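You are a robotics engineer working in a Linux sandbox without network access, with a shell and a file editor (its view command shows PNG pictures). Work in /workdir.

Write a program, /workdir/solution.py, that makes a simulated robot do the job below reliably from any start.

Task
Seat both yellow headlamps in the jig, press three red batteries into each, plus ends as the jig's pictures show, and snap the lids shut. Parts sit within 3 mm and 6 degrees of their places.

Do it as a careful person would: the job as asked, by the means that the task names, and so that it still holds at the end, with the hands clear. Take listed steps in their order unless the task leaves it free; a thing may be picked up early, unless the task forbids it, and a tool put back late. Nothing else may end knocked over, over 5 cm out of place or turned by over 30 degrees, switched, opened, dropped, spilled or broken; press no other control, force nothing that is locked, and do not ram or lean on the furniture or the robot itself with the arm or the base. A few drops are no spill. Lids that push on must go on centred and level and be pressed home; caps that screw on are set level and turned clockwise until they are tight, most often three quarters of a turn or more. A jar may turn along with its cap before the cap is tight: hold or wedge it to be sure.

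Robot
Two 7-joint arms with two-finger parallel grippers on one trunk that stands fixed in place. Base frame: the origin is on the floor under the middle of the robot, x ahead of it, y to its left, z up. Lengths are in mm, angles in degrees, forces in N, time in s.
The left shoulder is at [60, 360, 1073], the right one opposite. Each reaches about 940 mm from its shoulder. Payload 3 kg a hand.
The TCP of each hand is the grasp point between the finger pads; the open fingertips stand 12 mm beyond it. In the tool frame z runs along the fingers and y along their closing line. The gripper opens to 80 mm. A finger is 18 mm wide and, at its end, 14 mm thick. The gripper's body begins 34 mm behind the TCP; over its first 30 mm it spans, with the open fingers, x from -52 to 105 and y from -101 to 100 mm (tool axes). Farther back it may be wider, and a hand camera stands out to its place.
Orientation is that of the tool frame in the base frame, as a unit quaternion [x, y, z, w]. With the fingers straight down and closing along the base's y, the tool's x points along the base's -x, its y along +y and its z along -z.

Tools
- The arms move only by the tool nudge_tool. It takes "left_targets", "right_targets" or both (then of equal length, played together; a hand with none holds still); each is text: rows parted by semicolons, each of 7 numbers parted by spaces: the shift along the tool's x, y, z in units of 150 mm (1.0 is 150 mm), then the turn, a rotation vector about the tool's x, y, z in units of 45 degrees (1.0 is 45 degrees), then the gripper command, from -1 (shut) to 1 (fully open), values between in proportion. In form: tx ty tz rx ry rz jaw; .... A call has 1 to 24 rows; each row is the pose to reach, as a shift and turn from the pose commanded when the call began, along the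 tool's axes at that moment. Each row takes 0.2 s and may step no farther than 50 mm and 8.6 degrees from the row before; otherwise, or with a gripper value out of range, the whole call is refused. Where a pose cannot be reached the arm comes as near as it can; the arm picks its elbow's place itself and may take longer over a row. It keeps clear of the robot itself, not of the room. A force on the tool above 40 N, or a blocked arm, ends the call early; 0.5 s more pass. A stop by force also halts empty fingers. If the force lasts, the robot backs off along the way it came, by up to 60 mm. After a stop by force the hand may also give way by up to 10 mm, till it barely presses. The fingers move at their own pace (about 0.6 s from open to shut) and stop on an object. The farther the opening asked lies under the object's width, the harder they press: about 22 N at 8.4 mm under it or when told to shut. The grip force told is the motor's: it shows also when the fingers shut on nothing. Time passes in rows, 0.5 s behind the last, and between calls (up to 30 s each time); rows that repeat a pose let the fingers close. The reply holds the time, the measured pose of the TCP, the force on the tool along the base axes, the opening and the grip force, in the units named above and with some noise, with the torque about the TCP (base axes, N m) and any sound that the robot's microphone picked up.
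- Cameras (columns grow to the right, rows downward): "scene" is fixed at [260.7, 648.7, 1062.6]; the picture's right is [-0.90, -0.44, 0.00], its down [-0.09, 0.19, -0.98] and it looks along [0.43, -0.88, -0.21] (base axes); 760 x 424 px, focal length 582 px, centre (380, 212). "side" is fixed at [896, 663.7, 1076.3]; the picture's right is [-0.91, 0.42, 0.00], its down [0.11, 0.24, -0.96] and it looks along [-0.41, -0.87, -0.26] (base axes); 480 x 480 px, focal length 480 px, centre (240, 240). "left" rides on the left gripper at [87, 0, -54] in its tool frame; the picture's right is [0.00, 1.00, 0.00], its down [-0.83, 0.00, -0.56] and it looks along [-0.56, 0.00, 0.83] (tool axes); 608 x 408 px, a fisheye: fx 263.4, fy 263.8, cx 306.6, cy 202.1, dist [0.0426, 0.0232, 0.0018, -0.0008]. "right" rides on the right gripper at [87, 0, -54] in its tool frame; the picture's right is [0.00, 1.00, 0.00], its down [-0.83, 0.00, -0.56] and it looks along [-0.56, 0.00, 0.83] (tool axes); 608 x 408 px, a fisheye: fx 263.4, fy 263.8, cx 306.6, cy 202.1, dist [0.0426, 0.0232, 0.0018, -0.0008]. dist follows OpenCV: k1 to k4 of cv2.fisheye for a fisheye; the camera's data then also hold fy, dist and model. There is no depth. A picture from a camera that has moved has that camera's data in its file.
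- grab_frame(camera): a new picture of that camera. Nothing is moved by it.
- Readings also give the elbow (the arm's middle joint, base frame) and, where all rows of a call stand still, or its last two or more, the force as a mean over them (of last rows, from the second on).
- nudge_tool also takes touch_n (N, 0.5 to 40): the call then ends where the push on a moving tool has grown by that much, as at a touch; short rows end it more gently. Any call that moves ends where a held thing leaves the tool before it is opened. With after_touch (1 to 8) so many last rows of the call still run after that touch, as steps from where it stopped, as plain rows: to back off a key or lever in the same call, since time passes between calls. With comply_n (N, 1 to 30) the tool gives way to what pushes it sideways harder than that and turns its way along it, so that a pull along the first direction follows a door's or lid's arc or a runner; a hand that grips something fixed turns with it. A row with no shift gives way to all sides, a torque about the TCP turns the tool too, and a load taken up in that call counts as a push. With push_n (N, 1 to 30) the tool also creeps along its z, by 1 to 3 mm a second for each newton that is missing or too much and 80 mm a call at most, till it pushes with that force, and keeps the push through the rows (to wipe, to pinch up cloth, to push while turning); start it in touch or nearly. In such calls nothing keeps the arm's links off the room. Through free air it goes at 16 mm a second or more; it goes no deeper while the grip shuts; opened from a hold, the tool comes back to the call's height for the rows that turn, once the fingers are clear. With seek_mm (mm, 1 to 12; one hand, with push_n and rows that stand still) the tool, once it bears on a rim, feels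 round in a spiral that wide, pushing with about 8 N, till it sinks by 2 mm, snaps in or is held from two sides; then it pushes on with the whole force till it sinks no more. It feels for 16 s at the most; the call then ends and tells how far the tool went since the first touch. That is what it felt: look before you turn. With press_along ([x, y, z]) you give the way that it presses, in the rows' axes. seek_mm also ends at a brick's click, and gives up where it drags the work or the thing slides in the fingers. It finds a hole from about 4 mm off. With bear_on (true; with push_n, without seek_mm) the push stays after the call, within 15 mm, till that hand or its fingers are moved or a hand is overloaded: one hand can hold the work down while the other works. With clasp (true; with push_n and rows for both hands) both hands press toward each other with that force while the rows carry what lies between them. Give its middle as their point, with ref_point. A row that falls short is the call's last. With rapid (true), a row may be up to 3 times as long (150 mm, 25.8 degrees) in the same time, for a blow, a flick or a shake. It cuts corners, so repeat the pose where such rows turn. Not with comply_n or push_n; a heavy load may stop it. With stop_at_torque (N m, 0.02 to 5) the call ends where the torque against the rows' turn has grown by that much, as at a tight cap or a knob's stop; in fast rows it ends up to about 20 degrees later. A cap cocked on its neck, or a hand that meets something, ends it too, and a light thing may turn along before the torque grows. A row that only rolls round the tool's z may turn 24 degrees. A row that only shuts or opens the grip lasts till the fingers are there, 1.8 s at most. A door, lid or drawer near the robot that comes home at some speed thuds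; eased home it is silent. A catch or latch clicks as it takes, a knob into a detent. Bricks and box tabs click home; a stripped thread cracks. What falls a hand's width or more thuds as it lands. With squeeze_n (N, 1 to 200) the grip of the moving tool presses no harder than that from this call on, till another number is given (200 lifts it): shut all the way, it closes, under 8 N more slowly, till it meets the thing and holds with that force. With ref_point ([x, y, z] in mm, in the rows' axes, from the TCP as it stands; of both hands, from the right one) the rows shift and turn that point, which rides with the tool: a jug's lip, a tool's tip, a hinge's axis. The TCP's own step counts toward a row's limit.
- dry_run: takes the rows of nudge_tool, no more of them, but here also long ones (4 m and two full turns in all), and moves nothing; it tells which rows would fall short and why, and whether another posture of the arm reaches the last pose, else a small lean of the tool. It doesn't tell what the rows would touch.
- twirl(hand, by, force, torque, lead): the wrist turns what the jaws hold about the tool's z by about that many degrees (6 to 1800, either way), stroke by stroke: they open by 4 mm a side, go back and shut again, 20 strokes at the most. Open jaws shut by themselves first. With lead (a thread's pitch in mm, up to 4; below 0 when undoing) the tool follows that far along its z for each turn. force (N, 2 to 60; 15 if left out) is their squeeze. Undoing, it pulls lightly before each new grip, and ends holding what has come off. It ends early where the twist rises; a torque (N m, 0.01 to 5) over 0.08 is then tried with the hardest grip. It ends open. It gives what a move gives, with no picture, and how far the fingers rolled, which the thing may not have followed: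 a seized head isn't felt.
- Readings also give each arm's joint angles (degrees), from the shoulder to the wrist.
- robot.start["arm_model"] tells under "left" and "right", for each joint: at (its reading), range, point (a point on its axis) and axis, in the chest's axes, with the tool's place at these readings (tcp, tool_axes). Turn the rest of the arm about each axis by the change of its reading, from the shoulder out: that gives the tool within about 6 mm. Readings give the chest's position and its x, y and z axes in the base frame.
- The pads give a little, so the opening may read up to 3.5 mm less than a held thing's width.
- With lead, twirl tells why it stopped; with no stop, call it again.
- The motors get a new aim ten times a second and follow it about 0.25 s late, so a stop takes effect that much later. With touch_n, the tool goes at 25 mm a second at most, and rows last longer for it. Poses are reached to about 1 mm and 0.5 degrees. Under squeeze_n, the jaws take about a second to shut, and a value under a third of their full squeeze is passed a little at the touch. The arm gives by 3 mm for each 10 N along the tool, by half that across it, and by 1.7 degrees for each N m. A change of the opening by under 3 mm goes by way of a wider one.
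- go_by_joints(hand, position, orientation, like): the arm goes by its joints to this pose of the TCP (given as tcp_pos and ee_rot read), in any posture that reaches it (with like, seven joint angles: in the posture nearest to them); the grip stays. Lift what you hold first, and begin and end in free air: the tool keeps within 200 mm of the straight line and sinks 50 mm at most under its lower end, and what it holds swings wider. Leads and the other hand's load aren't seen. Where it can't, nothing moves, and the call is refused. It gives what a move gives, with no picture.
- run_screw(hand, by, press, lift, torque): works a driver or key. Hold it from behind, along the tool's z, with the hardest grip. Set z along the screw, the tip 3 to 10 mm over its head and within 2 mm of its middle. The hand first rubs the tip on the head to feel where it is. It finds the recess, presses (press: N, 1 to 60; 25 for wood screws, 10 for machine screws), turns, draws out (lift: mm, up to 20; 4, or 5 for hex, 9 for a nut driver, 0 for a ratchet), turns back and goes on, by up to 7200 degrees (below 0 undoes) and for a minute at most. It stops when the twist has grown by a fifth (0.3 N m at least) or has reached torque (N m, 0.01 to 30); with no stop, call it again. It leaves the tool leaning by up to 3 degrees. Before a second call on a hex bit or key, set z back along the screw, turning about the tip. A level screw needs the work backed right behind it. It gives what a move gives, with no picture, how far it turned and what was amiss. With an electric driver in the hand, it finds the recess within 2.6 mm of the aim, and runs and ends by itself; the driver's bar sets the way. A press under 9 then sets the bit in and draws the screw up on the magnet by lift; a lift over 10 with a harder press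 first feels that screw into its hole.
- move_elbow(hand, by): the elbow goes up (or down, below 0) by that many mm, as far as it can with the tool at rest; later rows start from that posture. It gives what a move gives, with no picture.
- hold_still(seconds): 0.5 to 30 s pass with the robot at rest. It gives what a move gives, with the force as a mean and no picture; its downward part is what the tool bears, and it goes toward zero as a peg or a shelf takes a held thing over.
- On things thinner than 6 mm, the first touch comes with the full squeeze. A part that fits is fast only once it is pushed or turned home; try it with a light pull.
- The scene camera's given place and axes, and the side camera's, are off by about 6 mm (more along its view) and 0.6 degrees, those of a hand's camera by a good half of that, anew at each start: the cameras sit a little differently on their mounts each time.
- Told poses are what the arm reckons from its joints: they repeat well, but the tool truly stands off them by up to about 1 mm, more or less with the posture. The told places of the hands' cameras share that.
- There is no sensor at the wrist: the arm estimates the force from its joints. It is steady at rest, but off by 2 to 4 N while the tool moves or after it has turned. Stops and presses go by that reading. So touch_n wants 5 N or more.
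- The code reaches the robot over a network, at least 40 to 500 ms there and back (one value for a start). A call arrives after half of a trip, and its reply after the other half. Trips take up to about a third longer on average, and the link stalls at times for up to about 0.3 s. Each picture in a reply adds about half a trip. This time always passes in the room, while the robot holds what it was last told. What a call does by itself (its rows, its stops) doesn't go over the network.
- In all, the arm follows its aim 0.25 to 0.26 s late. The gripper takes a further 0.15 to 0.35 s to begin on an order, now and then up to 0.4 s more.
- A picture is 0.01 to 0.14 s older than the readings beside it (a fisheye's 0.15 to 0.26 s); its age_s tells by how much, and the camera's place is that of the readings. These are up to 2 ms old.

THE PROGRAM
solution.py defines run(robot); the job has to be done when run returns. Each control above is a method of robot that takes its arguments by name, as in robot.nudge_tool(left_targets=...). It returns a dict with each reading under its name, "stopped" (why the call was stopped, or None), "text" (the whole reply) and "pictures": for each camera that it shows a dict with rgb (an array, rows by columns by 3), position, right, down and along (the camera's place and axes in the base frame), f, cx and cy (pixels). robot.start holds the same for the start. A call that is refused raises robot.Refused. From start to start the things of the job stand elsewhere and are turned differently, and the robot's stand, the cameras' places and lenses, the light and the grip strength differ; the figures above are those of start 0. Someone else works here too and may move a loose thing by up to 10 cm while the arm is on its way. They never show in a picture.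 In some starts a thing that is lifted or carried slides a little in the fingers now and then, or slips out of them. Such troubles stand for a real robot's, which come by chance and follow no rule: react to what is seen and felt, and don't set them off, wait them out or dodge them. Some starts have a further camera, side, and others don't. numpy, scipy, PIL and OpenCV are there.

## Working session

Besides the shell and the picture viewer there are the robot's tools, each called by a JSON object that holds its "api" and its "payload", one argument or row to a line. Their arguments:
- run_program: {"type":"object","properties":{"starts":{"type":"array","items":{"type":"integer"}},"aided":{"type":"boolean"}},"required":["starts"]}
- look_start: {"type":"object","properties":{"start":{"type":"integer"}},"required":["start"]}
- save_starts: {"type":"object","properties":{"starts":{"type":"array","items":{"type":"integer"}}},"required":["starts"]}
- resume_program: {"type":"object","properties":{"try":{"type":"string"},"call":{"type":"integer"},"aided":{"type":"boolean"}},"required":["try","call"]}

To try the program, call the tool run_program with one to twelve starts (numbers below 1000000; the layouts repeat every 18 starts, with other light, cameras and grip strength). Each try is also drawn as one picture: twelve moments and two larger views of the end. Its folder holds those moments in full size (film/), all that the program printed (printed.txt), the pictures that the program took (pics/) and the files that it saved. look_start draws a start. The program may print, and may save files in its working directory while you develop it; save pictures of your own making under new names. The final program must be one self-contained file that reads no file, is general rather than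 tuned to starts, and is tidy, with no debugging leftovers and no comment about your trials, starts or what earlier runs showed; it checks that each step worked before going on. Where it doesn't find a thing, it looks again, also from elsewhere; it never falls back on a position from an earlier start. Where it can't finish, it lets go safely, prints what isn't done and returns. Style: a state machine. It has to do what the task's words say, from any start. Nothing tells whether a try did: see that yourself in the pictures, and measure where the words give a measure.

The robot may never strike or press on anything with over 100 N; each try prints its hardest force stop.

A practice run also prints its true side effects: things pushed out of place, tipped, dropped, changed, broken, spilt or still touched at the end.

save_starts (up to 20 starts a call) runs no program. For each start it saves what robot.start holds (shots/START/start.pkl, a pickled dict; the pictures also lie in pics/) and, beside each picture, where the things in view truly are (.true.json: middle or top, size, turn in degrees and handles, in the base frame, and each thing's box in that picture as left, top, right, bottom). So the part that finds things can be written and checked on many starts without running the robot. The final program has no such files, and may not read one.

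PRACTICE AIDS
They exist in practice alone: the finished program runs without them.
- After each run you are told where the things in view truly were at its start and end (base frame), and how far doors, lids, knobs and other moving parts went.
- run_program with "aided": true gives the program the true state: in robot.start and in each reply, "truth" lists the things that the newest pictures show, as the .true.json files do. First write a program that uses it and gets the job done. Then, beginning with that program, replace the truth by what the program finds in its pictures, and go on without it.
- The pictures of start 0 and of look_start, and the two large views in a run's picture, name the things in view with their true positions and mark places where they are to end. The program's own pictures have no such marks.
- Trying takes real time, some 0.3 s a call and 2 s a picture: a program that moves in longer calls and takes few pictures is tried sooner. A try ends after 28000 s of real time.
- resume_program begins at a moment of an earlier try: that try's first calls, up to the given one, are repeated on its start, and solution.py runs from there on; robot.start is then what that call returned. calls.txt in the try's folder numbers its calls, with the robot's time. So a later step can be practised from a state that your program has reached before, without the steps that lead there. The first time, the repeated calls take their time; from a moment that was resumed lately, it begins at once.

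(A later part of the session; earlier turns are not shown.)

{"api": "run_program", "payload": {
  "starts": [20,21,32,35],
  "aided": true
}}

```text
start 20: the program ran to its end; ended at 61 s after 31 calls; force stops 0; side effects: none; picture: runs/011_start20/film.png
truly, at the start (base frame, mm): winter headlamp middle [804.0, 209.0, 759.0], turned 142.0 degrees; lithium battery middle [756.0, -260.0, 756.0], turned -105.0 degrees; lithium battery middle [914.0, -275.0, 745.0], turned -92.0 degrees; lithium battery middle [624.0, -29.0, 745.0], turned -95.0 degrees; winter headlamp middle [682.0, 224.0, 756.0], turned 164.0 degrees; lithium battery middle [652.0, -155.0, 745.0], turned -105.0 degrees; lithium battery middle [857.0, -1.0, 756.0], turned -93.0 degrees; lithium battery middle [799.0, -323.0, 745.0], turned 143.0 degrees; headlamp button middle [676.0, 204.0, 761.0], slid to -0.0 (shut 0.0, open 2.0); battery contact spring middle [701.0, 208.0, 766.0], slid to -0.0 (shut 0.0, open 3.0); winter headlamp lid middle [694.0, 263.0, 750.0], turned to 179.7 degrees (shut 0.0, open 180.0); battery contact spring middle [708.0, 230.0, 758.0], slid to -0.0 (shut 0.0, open 3.0); headlamp button middle [791.0, 193.0, 762.0], slid to -0.0 (shut 0.0, open 2.0); winter headlamp lid middle [831.0, 242.0, 755.0], turned to 180.0 degrees (shut 0.0, open 180.0); lamp jig middle [768.0, -30.0, 762.0], turned -90.0 degrees; lamp kit board middle [775.0, -50.0, 751.0], turned -90.0 degrees
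truly, at the end (base frame, mm): winter headlamp middle [804.0, 209.0, 759.0], turned 142.0 degrees; lithium battery middle [756.0, -260.0, 756.0], turned -105.0 degrees; lithium battery middle [914.0, -275.0, 745.0], turned -92.0 degrees; lithium battery middle [624.0, -29.0, 745.0], turned -95.0 degrees; winter headlamp middle [682.0, 224.0, 756.0], turned 164.0 degrees; lithium battery middle [652.0, -155.0, 745.0], turned -105.0 degrees; lithium battery middle [857.0, -1.0, 756.0], turned -93.0 degrees; lithium battery middle [799.0, -323.0, 745.0], turned 143.0 degrees; headlamp leaflet middle [1023.0, -96.0, 873.0], turned -92.0 degrees; lamp kit board middle [775.0, -50.0, 751.0], turned -90.0 degrees; lamp jig middle [768.0, -30.0, 762.0], turned -90.0 degrees; winter headlamp lid middle [694.0, 263.0, 750.0], turned to 179.7 degrees (shut 0.0, open 180.0); headlamp button middle [676.0, 204.0, 761.0], slid to -0.0 (shut 0.0, open 2.0); battery contact spring middle [708.0, 230.0, 758.0], slid to -0.0 (shut 0.0, open 3.0); battery contact spring middle [701.0, 208.0, 766.0], slid to -0.0 (shut 0.0, open 3.0)
truly, parts that move: headlamp button slides from 0 (shut) to 2 (open) mm: -0 at the start, -0 to -0 on the way, -0 at the end; battery contact spring slides from 0 (shut) to 3 (open) mm: -0 at the start, -0 to -0 on the way, -0 at the end; winter headlamp lid turns from 0 (shut) to 180 (open) degrees: 179.7 at the start, 179.7 to 179.7 on the way, 179.7 at the end; winter headlamp lid turns from 0 (shut) to 180 (open) degrees: 180 at the start, 180 to 180 on the way, 180 at the end; door turns from 0 (shut) to 100 (open) degrees: 0 at the start, 0 to 0 on the way, 0 at the end; winter headlamp lid turns from 0 (shut) to 180 (open) degrees: 180 at the start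, 179.7 to 180 on the way, 179.7 at the end

start 21: the program ran to its end; ended at 51 s after 31 calls; force stops 0; side effects: none; picture: runs/011_start21/film.png
truly, at the start (base frame, mm): winter headlamp middle [615.0, -13.0, 760.0], turned -111.0 degrees; lithium battery middle [640.0, -243.0, 756.0], turned -40.0 degrees; lithium battery middle [702.0, -244.0, 756.0], turned 179.0 degrees; lithium battery middle [582.0, -188.0, 745.0], turned 90.0 degrees; winter headlamp middle [732.0, 278.0, 756.0], turned -89.0 degrees; lithium battery middle [693.0, -285.0, 745.0], turned -12.0 degrees; lithium battery middle [754.0, -298.0, 745.0], turned -66.0 degrees; lithium battery middle [596.0, -114.0, 745.0], turned -86.0 degrees; winter headlamp lid middle [690.0, 278.0, 762.0], turned to 180.0 degrees (shut 0.0, open 180.0); winter headlamp lid middle [577.0, 3.0, 753.0], turned to 179.9 degrees (shut 0.0, open 180.0); headlamp button middle [634.0, -21.0, 766.0], slid to -0.0 (shut 0.0, open 2.0); headlamp button middle [753.0, 278.0, 754.0], slid to -0.0 (shut 0.0, open 2.0); lamp jig middle [718.0, 20.0, 762.0], turned -90.0 degrees; lamp kit board middle [725.0, 0.0, 751.0], turned -90.0 degrees
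truly, at the end (base frame, mm): winter headlamp middle [615.0, -13.0, 760.0], turned -111.0 degrees; lithium battery middle [640.0, -243.0, 756.0], turned -40.0 degrees; lithium battery middle [702.0, -244.0, 756.0], turned 179.0 degrees; lithium battery middle [582.0, -188.0, 745.0], turned 90.0 degrees; winter headlamp middle [732.0, 278.0, 756.0], turned -89.0 degrees; lithium battery middle [693.0, -285.0, 745.0], turned -12.0 degrees; lithium battery middle [754.0, -298.0, 745.0], turned -66.0 degrees; lithium battery middle [596.0, -114.0, 745.0], turned -86.0 degrees; battery contact spring middle [605.0, -34.0, 763.0], slid to -0.0 (shut 0.0, open 3.0); headlamp button middle [634.0, -21.0, 766.0], slid to -0.0 (shut 0.0, open 2.0); battery contact spring middle [631.0, 4.0, 773.0], slid to -0.0 (shut 0.0, open 3.0); lamp kit board middle [725.0, 0.0, 751.0], turned -90.0 degrees; winter headlamp lid middle [577.0, 3.0, 753.0], turned to 179.9 degrees (shut 0.0, open 180.0); battery contact spring middle [611.0, 13.0, 765.0], slid to -0.0 (shut 0.0, open 3.0); winter headlamp lid middle [690.0, 278.0, 762.0], turned to 180.0 degrees (shut 0.0, open 180.0); lamp jig middle [718.0, 20.0, 762.0], turned -90.0 degrees
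truly, parts that move: winter headlamp lid turns from 0 (shut) to 180 (open) degrees: 180 at the start, 180 to 180 on the way, 180 at the end; winter headlamp lid turns from 0 (shut) to 180 (open) degrees: 179.9 at the start, 179.9 to 179.9 on the way, 179.9 at the end; headlamp button slides from 0 (shut) to 2 (open) mm: -0 at the start, -0 to -0 on the way, -0 at the end; door turns from 0 (shut) to 100 (open) degrees: 0 at the start, 0 to 0 on the way, 0 at the end; battery contact spring slides from 0 (shut) to 3 (open) mm: -0 at the start, -0 to -0 on the way, -0 at the end; winter headlamp lid turns from 0 (shut) to 180 (open) degrees: 180 at the start, 179.9 to 180 on the way, 179.9 at the end

start 32: the program ran to its end; ended at 50 s after 31 calls; force stops 0; side effects: none; picture: runs/011_start32/film.png
truly, at the start (base frame, mm): winter headlamp middle [666.0, 240.0, 761.0], turned -83.0 degrees; lithium battery middle [901.0, -181.0, 745.0], turned 136.0 degrees; lithium battery middle [647.0, -1.0, 745.0], turned 47.0 degrees; lithium battery middle [834.0, 242.0, 756.0], turned -167.0 degrees; winter headlamp middle [646.0, 94.0, 756.0], turned 136.0 degrees; lithium battery middle [790.0, -184.0, 756.0], turned 17.0 degrees; lithium battery middle [843.0, -18.0, 756.0], turned 105.0 degrees; lithium battery middle [688.0, -89.0, 756.0], turned -98.0 degrees; winter headlamp lid middle [626.0, 234.0, 752.0], turned to 179.9 degrees (shut 0.0, open 180.0); headlamp button middle [687.0, 243.0, 767.0], slid to -0.0 (shut 0.0, open 2.0); winter headlamp lid middle [673.0, 124.0, 769.0], turned to 179.9 degrees (shut 0.0, open 180.0); headlamp button middle [632.0, 79.0, 752.0], slid to -0.0 (shut 0.0, open 2.0); lamp jig middle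 [768.0, 70.0, 762.0], turned -90.0 degrees; lamp kit board middle [775.0, 50.0, 751.0], turned -90.0 degrees
truly, at the end (base frame, mm): winter headlamp middle [666.0, 240.0, 761.0], turned -83.0 degrees; lithium battery middle [901.0, -181.0, 745.0], turned 136.0 degrees; lithium battery middle [647.0, -1.0, 745.0], turned 47.0 degrees; lithium battery middle [834.0, 242.0, 756.0], turned -167.0 degrees; winter headlamp middle [646.0, 94.0, 756.0], turned 136.0 degrees; lithium battery middle [790.0, -184.0, 756.0], turned 17.0 degrees; lithium battery middle [843.0, -18.0, 756.0], turned 105.0 degrees; lithium battery middle [688.0, -89.0, 756.0], turned -98.0 degrees; lamp kit board middle [775.0, 50.0, 751.0], turned -90.0 degrees; lamp jig middle [768.0, 70.0, 762.0], turned -90.0 degrees; headlamp leaflet middle [1004.0, 70.0, 873.0], turned -93.0 degrees; battery contact spring middle [650.0, 261.0, 761.0], slid to -0.0 (shut 0.0, open 3.0); battery contact spring middle [672.0, 264.0, 770.0], slid to -0.0 (shut 0.0, open 3.0); winter headlamp lid middle [626.0, 234.0, 752.0], turned to 179.9 degrees (shut 0.0, open 180.0); battery contact spring middle [653.0, 70.0, 764.0], slid to -0.0 (shut 0.0, open 3.0); headlamp button middle [687.0, 243.0, 767.0], slid to -0.0 (shut 0.0, open 2.0)
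truly, parts that move: winter headlamp lid turns from 0 (shut) to 180 (open) degrees: 179.9 at the start, 179.9 to 179.9 on the way, 179.9 at the end; headlamp button slides from 0 (shut) to 2 (open) mm: -0 at the start, -0 to -0 on the way, -0 at the end; winter headlamp lid turns from 0 (shut) to 180 (open) degrees: 179.9 at the start, 179.9 to 179.9 on the way, 179.9 at the end; door turns from 0 (shut) to 100 (open) degrees: 0 at the start, 0 to 0 on the way, 0 at the end; battery contact spring slides from 0 (shut) to 3 (open) mm: -0 at the start, -0 to -0 on the way, -0 at the end; winter headlamp lid turns from 0 (shut) to 180 (open) degrees: 179.9 at the start, 179.9 to 179.9 on the way, 179.9 at the end

start 35: the program ran to its end; ended at 65 s after 31 calls; force stops 0; side effects: none; picture: runs/011_start35/film.png
truly, at the start (base frame, mm): winter headlamp middle [707.0, 187.0, 761.0], turned -67.0 degrees; lithium battery middle [732.0, -274.0, 745.0], turned 108.0 degrees; lithium battery middle [565.0, -16.0, 745.0], turned -59.0 degrees; lithium battery middle [596.0, -260.0, 745.0], turned -49.0 degrees; winter headlamp middle [561.0, 104.0, 750.0], turned 83.0 degrees; lithium battery middle [840.0, -247.0, 745.0], turned 60.0 degrees; lithium battery middle [563.0, -86.0, 745.0], turned -90.0 degrees; lithium battery middle [811.0, 98.0, 756.0], turned 78.0 degrees; battery contact spring middle [563.0, 127.0, 757.0], slid to -0.0 (shut 0.0, open 3.0); winter headlamp lid middle [669.0, 171.0, 768.0], turned to 180.0 degrees (shut 0.0, open 180.0); battery contact spring middle [687.0, 204.0, 768.0], slid to -0.0 (shut 0.0, open 3.0); headlamp button middle [540.0, 107.0, 749.0], slid to -0.0 (shut 0.0, open 2.0); battery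 contact spring middle [709.0, 213.0, 768.0], slid to -0.0 (shut 0.0, open 3.0); winter headlamp lid middle [602.0, 99.0, 757.0], turned to 180.0 degrees (shut 0.0, open 180.0); lamp kit board middle [725.0, 0.0, 751.0], turned -90.0 degrees; lamp jig middle [718.0, 20.0, 762.0], turned -90.0 degrees
truly, at the end (base frame, mm): winter headlamp middle [707.0, 187.0, 761.0], turned -67.0 degrees; lithium battery middle [732.0, -274.0, 745.0], turned 108.0 degrees; lithium battery middle [565.0, -16.0, 745.0], turned -59.0 degrees; lithium battery middle [596.0, -260.0, 745.0], turned -49.0 degrees; winter headlamp middle [561.0, 104.0, 750.0], turned 83.0 degrees; lithium battery middle [840.0, -247.0, 745.0], turned 60.0 degrees; lithium battery middle [563.0, -86.0, 745.0], turned -90.0 degrees; lithium battery middle [811.0, 98.0, 756.0], turned 78.0 degrees; lamp kit board middle [725.0, 0.0, 751.0], turned -90.0 degrees; lamp jig middle [718.0, 20.0, 762.0], turned -90.0 degrees; battery contact spring middle [563.0, 127.0, 757.0], slid to -0.0 (shut 0.0, open 3.0); winter headlamp lid middle [669.0, 171.0, 768.0], turned to 180.0 degrees (shut 0.0, open 180.0); battery contact spring middle [709.0, 213.0, 768.0], slid to -0.0 (shut 0.0, open 3.0); battery contact spring middle [570.0, 80.0, 757.0], slid to -0.0 (shut 0.0, open 3.0); battery contact spring middle [546.0, 82.0, 757.0], slid to -0.0 (shut 0.0, open 3.0); headlamp button middle [540.0, 107.0, 749.0], slid to -0.0 (shut 0.0, open 2.0)
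truly, parts that move: battery contact spring slides from 0 (shut) to 3 (open) mm: -0 at the start, -0 to -0 on the way, -0 at the end; winter headlamp lid turns from 0 (shut) to 180 (open) degrees: 180 at the start, 180 to 180 on the way, 180 at the end; headlamp button slides from 0 (shut) to 2 (open) mm: -0 at the start, -0 to -0 on the way, -0 at the end; winter headlamp lid turns from 0 (shut) to 180 (open) degrees: 180 at the start, 180 to 180 on the way, 180 at the end; door turns from 0 (shut) to 100 (open) degrees: 0 at the start, 0 to 0 on the way, 0 at the end; winter headlamp lid turns from 0 (shut) to 180 (open) degrees: 180 at the start, 180 to 180 on the way, 180 at the end
```

```bash
cd /workdir && ls && cat build.py && cat src/a_geometry.py
```

```text
__pycache__
build.py
cal0.py
devlib.py
dv.py
exp.py
geo.py
mont.py
pics
runs
shots
sol.py
solution.py
src
start0
t1.py
t2.py
t3.py
t4.py
tmp
import sys,glob
parts=''.join(open(f).read() for f in sorted(glob.glob('/workdir/src/[a-e]_*.py')))
open('/workdir/sol.py','w').write(parts)
if len(sys.argv)>1:
    open('/workdir/solution.py','w').write(parts+(open(sys.argv[1]).read() if sys.argv[1]!='final' else ''))
"""Seat two headlamps in the jig, press three batteries into each and snap the lids shut.

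Lengths are in mm, angles in degrees.  The file has five parts: geometry, vision (edge models
fitted to the hand cameras' pictures), planning (grasps and paths checked against boxes), the
arm driver, and the state machine that does the job.

Frames of the things, all with z up:
  jig      origin on its top face, x from its pictures toward its pockets
  lamp     origin in the middle of its top rim, x toward the hinge
  battery  origin in its middle, x toward the plus end
  leaflet  origin in the middle of its lower edge, x away from the reader
"""
import functools
import itertools
import math
from dataclasses import dataclass, field

import cv2
import numpy as np
from scipy.optimize import least_squares
from scipy.spatial.transform import Rotation

# ---------------------------------------------------------------------------- geometry

X, Y, Z = np.eye(3)

JIG_HEIGHT, BOARD_HEIGHT = 27.0, 11.0       # top faces over the table
POCKET_X, POCKET_Y = 17.3, 50.0
PICTURE_X, PICTURE_PITCH = -32.0, 11.32     # the battery pictures on the jig
LAMP_HEIGHT, LAMP_LENGTH, HINGE_X = 21.0, 66.0, 20.5
SLOT_PITCH, SLOT_DEPTH = 11.8, 6.0          # depth of a seated battery's axis under the rim
BATTERY_LENGTH, BATTERY_RADIUS = 44.5, 5.25
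LEAFLET_WIDTH, LEAFLET_LENGTH, LEAFLET_LEAN = 420.0, 297.0, 26.8
FINGER_END = 12.0                           # fingertips beyond the TCP


def turn(rotation_vector):
    """Rotation matrices of one or many rotation vectors."""
    return Rotation.from_rotvec(rotation_vector, degrees=True).as_matrix()


def turn_vector(matrix):
    return Rotation.from_matrix(matrix).as_rotvec(degrees=True)


def norm(vector):
    return float(np.linalg.norm(vector))


def unit(vectors):
    return vectors / (np.linalg.norm(vectors, axis=-1, keepdims=True) + 1e-12)


def angle_between(a, b):
    return math.degrees(math.atan2(norm(np.cross(a, b)), np.dot(a, b)))


def upright(x_axis):
    """The axes with this x and a level y."""
    y_axis = unit(np.cross(Z, x_axis))
    return np.stack([unit(x_axis), y_axis, np.cross(unit(x_axis), y_axis)], axis=1)


class Pose:
    """A place p and axes R; `pose @ other` chains poses or carries points out of the frame."""

    def __init__(self, p=(0, 0, 0), R=np.eye(3)):
        self.p, self.R = np.array(p, float), R

    def __matmul__(self, other):
        if isinstance(other, Pose):
            return Pose(self @ other.p, self.R @ other.R)
        return np.asarray(other, float) @ self.R.T + self.p

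    def inverse(self):
        return Pose(-self.R.T @ self.p, self.R.T)

    def shifted(self, shift):
        return Pose(self.p + shift, self.R)

    def yaw(self):
        return math.degrees(math.atan2(self.R[1, 0], self.R[0, 0]))


def level(p, yaw=0.0):
    return Pose(p, turn(yaw * Z))


def lid_frame(angle):
    """The lid in the lamp's frame, 0 shut to 180 open: x from the hinge outward, z off its inner face."""
    return Pose((HINGE_X, 0, 0), turn((angle - 180) * Y))


def box(x, y, z, frame=Pose()):
    """A box from its spans in a frame, as a row: middle, half sizes, axes."""
    spans = np.sort(np.array([x, y, z], float))
    return np.r_[frame @ spans.mean(1), np.ptp(spans, axis=1) / 2, frame.R.ravel()]


def carried(pose, boxes):
    boxes = np.array(boxes, float)
    boxes[:, :3] = pose @ boxes[:, :3]
    boxes[:, 6:] = (pose.R @ boxes[:, 6:].reshape(-1, 3, 3)).reshape(-1, 9)
    return boxes


def box_points(row):
    """Corners and the middles of the edges and faces of a box."""
    steps = np.array(list(itertools.product((-1, 0, 1), repeat=3)))
    return row[:3] + (steps * row[3:6]) @ row[6:].reshape(3, 3).T


def clearance(first, second, enough=15.0):
    """Least gap between two sets of boxes (separating axes), counted up to `enough`."""
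    first, second = np.asarray(first), np.asarray(second)
    offsets = first[:, None, :3] - second[None, :, :3]
    outside = np.abs(np.einsum("mnk,nkj->mnj", offsets, second[:, 6:].reshape(-1, 3, 3))) - second[:, 3:6]
    i, j = np.nonzero(outside.max(2) - np.linalg.norm(first[:, 3:6], axis=1)[:, None] < enough)
    if not len(i):
        return enough
    a, b = (rows[:, 6:].reshape(-1, 3, 3).transpose(0, 2, 1) for rows in (first[i], second[j]))
    crossed = np.cross(a[:, :, None], b[:, None]).reshape(-1, 9, 3)
    axes = unit(np.concatenate([a, b, crossed + 1e-6 * a[:, :1]], axis=1))
    gaps = (np.abs(axes @ offsets[i, j][:, :, None])
            - np.abs(axes @ a.transpose(0, 2, 1)) @ first[i, 3:6, None]
            - np.abs(axes @ b.transpose(0, 2, 1)) @ second[j, 3:6, None])
    return min(enough, float(gaps.max(1).min()))


def finger_boxes(opening, closing_to=None):
    """The fingers in the tool frame, with the room that they sweep while closing."""
    outer, inner = opening / 2, (opening if closing_to is None else closing_to) / 2
    return [box((-width, width), (side * (inner + near), side * (outer + far)), z)
            for side in (-1, 1)
            for width, near, far, z in ((9, 0, 14.3, (-6, FINGER_END)), (10, 8, 21, (-14, -6)),
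                                        (10.5, 11, 26.5, (-34, -14)))]


HAND_BOXES = [box((-22, 22), (-103, 103), (-64, -34)),      # body
              box((-33, 33), (-105, 103), (-125, -64)),
              box((-53, -22), (-18, 18), (-82, -44)),       # box on its back
              box((74, 111), (-15, 15), (-85, -48)),        # camera
              box((22, 80), (-8, 8), (-102, -64)),
              box((-46, 46), (-46, 92), (-158, -108)),      # wrist
              box((-46, 46), (-46, 46), (-290, -158))]


def lamp_boxes(lid_angle=180.0):
    lid = lid_frame(lid_angle)
    return [box((-21.5, 21), (-33, 33), (-LAMP_HEIGHT, 0)), box((-25, -21), (-10, 10), (-18, -6)),
            box((0, 41), (-33, 33), (-8.5, 0), lid), box((39, 44), (-6, 6), (-4, 9.5), lid)]


def battery_boxes():
    """Two crossed boxes that stand in for the round section."""
    length = (-BATTERY_LENGTH / 2, BATTERY_LENGTH / 2)
    return [box(length, (-5.25, 5.25), (-2.6, 2.6)), box(length, (-2.6, 2.6), (-5.25, 5.25))]


def leaflet_sheet(leaflet):
    """The leaflet's face: z runs up the sheet, x into it."""
    return leaflet @ Pose(R=turn(LEAFLET_LEAN * Y))
```

```bash
cd /workdir && cat src/b_vision.py
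```

```text
# ---------------------------------------------------------------------------- vision

LIGHT, BLUE, RED, YELLOW = range(4)
CHANNELS = np.array([[1 / 3, 1 / 3, 1 / 3], [0, 0, 1], [1, -2, 1], [-0.3, 1.3, -1]], np.float32)
CAMERA_MOUNT = Pose((86.7, 0, -53.1), np.array([[0, -0.82713, -0.56201], [1, 0, 0], [0, -0.56201, 0.82713]]))


class View:
    """A hand camera's picture as linear colour channels, with the camera's pose and a mask."""

    def __init__(self, picture, tcp, mount_error, blinds):
        u, _, vt = np.linalg.svd(np.array([picture[k] for k in ("right", "down", "along")], float).T)
        self.tool = Pose(tcp, u @ vt @ CAMERA_MOUNT.R.T)
        self.camera = self.tool @ CAMERA_MOUNT.shifted(mount_error)
        self.focal = np.array([picture["f"], picture["fy"]])
        self.centre = np.array([picture["cx"], picture["cy"]])
        self.distortion = np.r_[picture["dist"][::-1], 1.0]
        rgb = cv2.GaussianBlur(picture["rgb"].astype(np.float32), (0, 0), 0.7)
        rows, columns = np.indices(rgb.shape[:2])
        radius = np.hypot(columns - self.centre[0], rows - self.centre[1])
        self.mask = ((radius < 1.1 * self.focal[0]) & (rows < self.centre[1] + 0.55 * self.focal[1])).astype(np.uint8)
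        self.mask[:2] = 0
        self.layers = rgb @ CHANNELS.T / np.percentile(rgb.mean(2)[self.mask > 0], 75)
        self.mask = self.masked(carried(self.tool, blinds)) if len(blinds) else self.mask

    def pixels(self, points):
        q = (points - self.camera.p) @ self.camera.R
        off_axis = np.hypot(q[..., 0], q[..., 1]) + 1e-9
        angle = np.arctan2(off_axis, q[..., 2])
        scale = angle * np.polyval(self.distortion, angle ** 2) / off_axis
        return q[..., :2] * scale[..., None] * self.focal + self.centre

    def rays(self, pixels):
        q = (pixels - self.centre) / self.focal
        radius = angle = np.linalg.norm(q, axis=-1, keepdims=True)
        for _ in range(8):
            angle = radius / np.polyval(self.distortion, angle ** 2)
        return np.concatenate([unit(q) * np.sin(angle), np.cos(angle)], axis=-1) @ self.camera.R.T

    def masked(self, boxes):
        """The mask without what these boxes cover."""
        mask = self.mask.copy()
        for row in boxes:
            hull = cv2.convexHull(np.rint(self.pixels(box_points(row))).astype(np.int32))
            cv2.fillConvexPoly(mask, hull, 0)
            cv2.polylines(mask, [hull], True, 0, 3)
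        return mask

    def without(self, boxes):
        view = object.__new__(View)
        view.__dict__.update(self.__dict__, mask=self.masked(boxes))
        return view

    def sample(self, pixels):
        """All channels at a table of pixels, and whether each pixel can be seen."""
        where = pixels.astype(np.float32)
        return (cv2.remap(self.layers, where, None, cv2.INTER_LINEAR, borderMode=cv2.BORDER_REPLICATE),
                cv2.remap(self.mask, where, None, cv2.INTER_NEAREST) > 0)

    def patch(self, frame, xs, ys):
        """The same on a grid in the xy plane of a frame."""
        grid = np.stack(np.meshgrid(xs, ys, [0.0], indexing="ij"), axis=-1)[:, :, 0]
        return self.sample(self.pixels(frame @ grid))


def edge(a, b, rise, channel, count):
    """Points from a to b on an edge across which a channel grows in the direction `rise`."""
    a, b = np.array(a, float), np.array(b, float)
    return [np.r_[a + (b - a) * (k + 0.5) / count, rise, unit(b - a), channel] for k in range(count)]


def frame_edges(middle, half_x, half_y, outward, channel, corner=6.0):
    """The straight sides of a level, rounded rectangle."""
    x, y, rows = half_x - corner, half_y - corner, []
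    for side in (-1, 1):
        rows += edge((middle + side * half_x, -y, 0), (middle + side * half_x, y, 0), side * outward * X, channel, 10)
        rows += edge((middle - x, side * half_y, 0), (middle + x, side * half_y, 0), side * outward * Y, channel, 7)
    return rows


class Outline:
    """An edge model.  That of a round thing turns about its x to face the camera."""

    def __init__(self, rows, round_thing=False):
        rows = np.array(rows)
        self.points, self.rises, self.tangents = rows[:, :3], rows[:, 3:6], rows[:, 6:9]
        self.channels, self.round_thing = rows[:, 9].astype(int), round_thing

    def place(self, view, p, R, offsets=0.0):
        """Pixels of the points plus offsets, for one pose or a batch."""
        if self.round_thing:
            across = unit(np.cross(view.camera.p - p, R[..., 0]))
            R = np.stack([R[..., 0], across, np.cross(R[..., 0], across)], axis=-1)
        return view.pixels((self.points + offsets) @ np.swapaxes(R, -1, -2) + p[..., None, :])

    def contrast(self, views, p, R, span):
        """For a batch of poses, the share of the edges that rise as they should within +-span."""
        total, index = 0.0, np.arange(len(self.points))
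        for view in views:
            (high, seen_high), (low, seen_low) = (view.sample(self.place(view, p, R, side * span * self.rises))
                                                  for side in (1, -1))
            rise = (high - low)[:, index, self.channels]
            total = total + (np.tanh(rise / 0.3) * seen_high * seen_low).mean(1)
        return total / len(views)

    def search(self, views, starts, spread, spans, count=300):
        """The best pose near the starts, by resampling round the leaders in ever finer steps."""
        random = np.random.default_rng(0)
        p, R = np.array([s.p for s in starts]), np.array([s.R for s in starts])
        for step, span in enumerate(spans):
            leaders = np.argsort(-self.contrast(views, p, R, span))[:max(3, 24 - 4 * step)]
            parents = leaders[np.arange(count) % len(leaders)]
            noise = random.normal(size=(count, 6)) * spread * 0.72 ** step
            noise[:len(leaders)] = 0
            p, R = p[parents] + noise[:, :3], R[parents] @ turn(noise[:, 3:])
        scores = self.contrast(views, p, R, spans[-1])
        return Pose(p[scores.argmax()], R[scores.argmax()]), scores.max()

    def edges(self, view, pose, reach):
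        """Where each edge lies within `reach` pixels of the model: pixels, normals, found, seen."""
        pixels = self.place(view, pose.p, pose.R)
        normals = unit(self.place(view, pose.p, pose.R, 0.1 * self.tangents) - pixels)[:, ::-1] * (1, -1)
        normals *= np.sign(((self.place(view, pose.p, pose.R, 0.1 * self.rises) - pixels) * normals).sum(1))[:, None]
        steps, index = np.arange(-reach - 0.75, reach + 0.8, 0.25), np.arange(len(pixels))
        values, seen = view.sample(pixels[:, None] + steps[:, None] * normals[:, None])
        values = values[index, :, self.channels]
        slope, steps = values[:, 6:] - values[:, :-6], steps[3:-3]
        peak, height = slope.argmax(1), slope.max(1, keepdims=True)
        weights = np.maximum(slope - 0.7 * height, 0) * (np.abs(steps - steps[peak][:, None]) < 2.1) + 1e-9
        offsets = weights @ steps / weights.sum(1)
        found = seen.all(1) & (peak > 0) & (peak < len(steps) - 1) & (height[:, 0] > 0.04)
        return pixels + offsets[:, None] * normals, normals, found, seen.all(1)

    def refine(self, views, start, spread, prior=None, reaches=(3, 2.5, 2)):
        """Fit the pose to the edges, held toward `prior` by `spread` (shift, then turn about its own axes)."""
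        prior, spread, pose = prior or start, np.maximum(spread, 1e-3), start
        state = np.r_[start.p - prior.p, turn_vector(prior.R.T @ start.R)] / spread

        def moved(x):
            return Pose(prior.p + (x * spread)[:3], prior.R @ turn((x * spread)[3:]))

        def misses(x, measured):
            at = moved(x)
            return [((self.place(view, at.p, at.R) - pixels) * normals).sum(1)[found]
                    for view, (pixels, normals, found, _) in zip(views, measured)]

        def residuals(x, measured):
            errors = np.concatenate(misses(x, measured)) / 0.5
            return np.r_[np.sign(errors) * np.sqrt(np.log1p(errors ** 2)), x]

        for reach in reaches:
            measured = [self.edges(view, pose, reach) for view in views]
            state = least_squares(residuals, state, args=(measured,), max_nfev=12).x
            pose = moved(state)
        support = [(np.abs(miss) < 1).sum() / max(seen.sum(), len(seen) / 2)
                   for miss, (_, _, _, seen) in zip(misses(state, measured), measured)]
        return pose, np.array(support)


def finger_outline(opening):
    """The borders of the dark finger pads, in the tool frame."""
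    rows = []
    for side in (-1, 1):
        y = [side * (opening / 2 + offset) for offset in (1, 8, 9.25, 8.4)]
        rows += edge((9, y[2], -4), (9, y[2], 8), side * Y, LIGHT, 12)
        rows += edge((6.5, y[0], 11.4), (6.5, y[1], 11.4), Z, LIGHT, 8)
        rows += edge((-6, y[3], -5.8), (7, y[3], -5.8), -Z, LIGHT, 8)
        rows += edge((-8.3, y[0], -5.8), (-8.3, y[1] - side, -5.8), -Z, LIGHT, 6)
    return Outline(rows)


def jig_outline(polarity=None):
    """The red bars of the jig's pictures; their ends too once the polarity is known."""
    rows = []
    for pocket, slot in itertools.product((0, 1), (0, 1, 2)):
        x, y = PICTURE_X + (slot - 1) * PICTURE_PITCH, (2 * pocket - 1) * POCKET_Y
        for side in (-1, 1):
            rows += edge((x + side * 4.49, y - 11, 0), (x + side * 4.49, y + 11, 0), -side * X, RED, 4)
            if polarity:
                end = y + side * (12.53 if side == polarity[pocket, slot] else 16.62)
                rows += edge((x - 3, end, 0), (x + 3, end, 0), -side * Y, RED, 3)
    return Outline(rows)


def battery_outline():
    """Sides and end rings of the red sleeve, and the step from it to the white and the black cap."""
    rows, r = [], BATTERY_RADIUS
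    for side, end in ((-1, -15.75), (1, 14.25)):
        rows += edge((-14.5, side * r, 0), (13, side * r, 0), -side * Y, RED, 10)
        for angle in np.radians([-45, -22, 0, 22, 45]):
            point = np.array([end, r * math.sin(angle), r * math.cos(angle)])
            along = np.array([0, math.cos(angle), -math.sin(angle)])
            rows += edge(point - along, point + along, -side * X, RED, 1)
            rows += edge(point - along, point + along, X, LIGHT, 1)
    return Outline(rows, round_thing=True)


RIM_EDGES = frame_edges(0, 17.7, 29.7, 1, LIGHT) + frame_edges(0, 20, 32, -1, BLUE)
RIM = Outline(RIM_EDGES)
OPEN_LAMP = Outline(RIM_EDGES + frame_edges(2 * HINGE_X, 20, 32, 1, LIGHT)[10:])
BATTERY = battery_outline()
LEAFLET = Outline(edge((0, -200, 0), (0, 200, 0), X, BLUE, 30) + sum(
    (edge((2, side * LEAFLET_WIDTH / 2, 4), (55, side * LEAFLET_WIDTH / 2, 109), -side * Y, BLUE, 10)
     for side in (-1, 1)), []))


def measure_mount(picture, tcp, opening):
    """How far the camera sits off its told place, from where it sees its own fingers."""
    view = View(picture, tcp, np.zeros(3), [])
    outline = finger_outline(opening)
    starts = [view.tool @ Pose(shift) for shift in itertools.product(np.arange(-12, 13, 3.0), repeat=3)]
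    pose, _ = outline.search([view], starts, np.r_[2, 2, 2, 0, 0, 0], (2, 2, 1.5, 1, 1, 0.7))
    pose, support = outline.refine([view], pose, np.r_[10, 10, 10, 0, 0, 0])
    return -(view.tool.inverse() @ pose.p), support[0]


def peaks(values, floor, spacing):
    """Rows and columns of the local maxima above a floor, the highest first."""
    values = values.astype(np.float32)
    spots = np.argwhere((values >= cv2.dilate(values, np.ones((spacing, spacing)))) & (values > floor))
    return spots[np.argsort(-values[tuple(spots.T)])]


def find_jig(views):
    """The jig and the plus direction of each slot, from pairs of red spots a pocket pitch apart."""
    guesses = []
    for view in views:
        spots = peaks(cv2.GaussianBlur(view.layers[..., RED] * view.mask, (0, 0), 4), 0.12, 11)[:25]
        rays = [ray / -ray[2] for ray in view.rays(spots[:, ::-1].astype(float)) if ray[2] < -0.3]
        for a, b in itertools.permutations(rays, 2):
            distance, across = 2 * POCKET_Y / norm(b - a), unit(b - a)
            if across[1] > 0.5 and 100 < distance < 500:
                guess = Pose(view.camera.p + distance * (a + b) / 2, upright(np.cross(across, Z)))
                guesses.append((view, guess @ Pose((-PICTURE_X, 0, 0))))
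    bars = jig_outline()
    guesses.sort(key=lambda g: -bars.contrast([g[0]], g[1].p[None], g[1].R[None], 2.0)[0])
    best = None
    for _, guess in guesses[:6]:
        pose, score = bars.search(views, [guess], np.r_[3, 4, 5, 0, 0, 2], (2, 2, 2, 1.5, 1.5, 1.2, 1.2))
        if best is None or score > best[1]:
            best = pose, score
    if best is None:
        return None
    polarity = read_polarity(views, best[0])
    pose, support = jig_outline(polarity).refine(views, best[0], np.r_[10, 10, 10, 0, 0, 5])
    return (pose, polarity) if support.max() > 0.7 else None


def read_polarity(views, jig):
    """For each (pocket, slot), the sign of the jig's y toward which the picture's white plus end lies."""
    polarity = {}
    for pocket, slot in itertools.product((0, 1), (0, 1, 2)):
        row = jig @ Pose((PICTURE_X + (slot - 1) * PICTURE_PITCH, (2 * pocket - 1) * POCKET_Y, 0))
        ends = np.array([15, 17, 19, 21.0])
        patches = [view.patch(row, np.arange(-3, 4.0), np.r_[-ends, ends]) for view in views]
        lighter = sum((values[..., LIGHT] * np.repeat([-1, 1], 4)).sum() for values, seen in patches if seen.all())
        polarity[pocket, slot] = 1 if lighter > 0 else -1
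    return polarity


def find_leaflet(views, table):
    """The leaflet behind the jig, from its bright lower edge and sides; `table` is the jig's foot."""
    starts = [table @ level((x, y, 0), yaw) for x in range(110, 230, 8)
              for y in range(-160, 161, 10) for yaw in range(-12, 13, 3)]
    pose, _ = LEAFLET.search(views, starts, np.r_[4, 6, 0, 0, 0, 1.5], (7, 6, 5, 4, 3, 2, 2))
    pose, support = LEAFLET.refine(views, pose, np.r_[5, 5, 0, 0, 0, 2])
    return pose if support.max() > 0.5 else None


class Bench:
    """What stays put: the table, the kit board round the jig, and the leaflet."""

    def __init__(self, jig):
        self.jig, self.leaflet = jig, None
        self.table = jig.shifted(-JIG_HEIGHT * Z)

    def floor(self, point):
        """The height of the surface under a point."""
        if np.all(np.abs((self.jig.inverse() @ point)[:2] - (-1.2, 0)) < (52, 100)):
            return self.jig.p[2]
        on_board = np.all(np.abs((self.table.inverse() @ point)[:2] - (7, -20)) < (105, 250))
        return self.table.p[2] + BOARD_HEIGHT * on_board

    def holds(self, point):
        x, y, _ = self.table.inverse() @ point
        return -200 < x < 330 and abs(y) < 560

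    def meet(self, origin, ray, lift):
        """Where a ray comes down to `lift` over the surface."""
        for rise in (JIG_HEIGHT, BOARD_HEIGHT, 0):
            height = self.table.p[2] + rise
            point = origin + ray * (height + lift - origin[2]) / min(ray[2], -1e-3)
            if self.floor(point) > height - 3:
                break
        return point

    def printed_matter(self):
        """Boxes round the printed batteries, which must not be taken for real ones."""
        sheet = leaflet_sheet(self.leaflet)
        return ([box((-50, -14), (y - 20, y + 20), (0, 0), self.jig) for y in (-POCKET_Y, POCKET_Y)]
                + [box((0, 0), (y, y + 50), (z, z + 70), sheet) for y in range(-200, 200, 50) for z in range(12, 290, 70)])

    def pocket(self, index):
        """The pose of a lamp seated in a pocket."""
        return self.jig @ Pose((POCKET_X, (2 * index - 1) * POCKET_Y, LAMP_HEIGHT))

    def boxes(self):
        """Table, board, jig, the battery cradles on the board, the pocket rims and the leaflet."""
        rows = [box((-230, 600), (-900, 900), (-40, 0), self.table),
                box((-98, 112), (-270, 230), (-5, BOARD_HEIGHT), self.table),
                box((-53, 51), (-100, 100), (-20, 0), self.jig)]
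        rows += [box((x - 9, x + 9), (y - 3, y + 3), (5, BOARD_HEIGHT + 11.5), self.table)
                 for x in (-53, 7.5, 67.5) for y in (-236, -206, -164, -134)]
        rows += [box((POCKET_X - 25, POCKET_X + 25), (y - 35, y + 35), (0, 5), self.jig) for y in (-POCKET_Y, POCKET_Y)]
        if self.leaflet:
            half = LEAFLET_WIDTH / 2
            rows += [box((0, 10), (-half, half), (-10, LEAFLET_LENGTH + 10), leaflet_sheet(self.leaflet)),
                     box((60, 200), (-half, half), (0, 120), self.leaflet)]
        return np.array(rows)


def find_batteries(view, bench, farthest):
    """Every battery that a view shows within a distance of the camera."""
    view, found = view.without(bench.printed_matter()), []
    colour = view.layers[..., RED] / (view.layers[..., LIGHT] + 0.15) * view.mask
    for spot in peaks(cv2.GaussianBlur(colour, (0, 0), 2.5), 0.28, 9):
        point = bench.meet(view.camera.p, view.rays(spot[::-1].astype(float)), BATTERY_RADIUS)
        if norm(point - view.camera.p) > farthest or not bench.holds(point):
            continue
        if any(np.all(np.abs(other.inverse() @ point) < (22, 7, 20)) for other in found):
            continue
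        starts = [level(point, yaw) @ Pose((shift, side, 0))
                  for yaw in range(0, 360, 10) for shift in (-12, -6, 0, 6, 12) for side in (-2.5, 0, 2.5)]
        pose, score = BATTERY.search([view], starts, np.r_[2, 2, 0, 0, 0, 5], (2.5, 2, 2, 1.5, 1.5), count=150)
        if score < 0.3:
            continue
        pose, support = BATTERY.refine([view], pose, np.r_[5, 5, 1.5, 0, 4, 10])
        if support[0] > 0.55 and all(norm(pose.p - other.p) > 8 for other in found):
            found.append(Pose(pose.p, upright(pose.R[:, 0])))
    return found


def find_lamps(view, bench, farthest):
    """Every open lamp that a view shows within a distance of the camera."""
    plane = Pose(view.camera.p * (1, 1, 0) + (bench.table.p[2] + 27) * Z)
    steps, found = np.arange(-farthest, farthest, 3.0), []
    values, seen = view.patch(plane, steps, steps)
    dark = cv2.GaussianBlur(((values[..., LIGHT] < 0.45) & seen).astype(np.float32), (0, 0), 5)
    for spot in peaks(dark, 0.5, 15):
        point = bench.meet(view.camera.p, unit(plane @ np.r_[steps[spot], 0] - view.camera.p), LAMP_HEIGHT)
        if norm(point - view.camera.p) > farthest or not bench.holds(point):
            continue
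        if any(norm(other @ (HINGE_X, 0, 0) - point) < 50 for other in found):
            continue
        starts = [level(point, yaw) @ Pose((0, side, 0), turn(tilt)) @ Pose((-shift, 0, 0))
                  for yaw in range(0, 360, 10) for shift in (0, 10, 20, 30, 40) for side in (-5, 0, 5)
                  for tilt in (0 * X, 15 * X, -15 * X, 15 * Y, -15 * Y)]
        pose, score = fit_lamp([view], starts)
        if score > 0.45:
            found.append(pose)
    return found


def fit_lamp(views, starts):
    """The open lamp near the starts, tried both ways round because its lid looks much like it."""
    spread, best = np.r_[3, 3, 2, 5, 5, 4], None
    for spans in ((5, 4, 3, 2.5, 2, 1.5, 1.2, 1.2), (2.5, 2, 2, 1.5, 1.5, 1.2, 1.2, 1.2)):
        pose, _ = OPEN_LAMP.search(views, starts, spread, spans)
        pose, _ = OPEN_LAMP.refine(views, pose, np.r_[5, 5, 3, 8, 8, 8])
        score = OPEN_LAMP.contrast(views, pose.p[None], pose.R[None], 1.2)[0]
        if best is None or score > best[1]:
            best = pose, score
        starts = [pose @ level((2 * HINGE_X, 0, 0), 180)]
    return best
```

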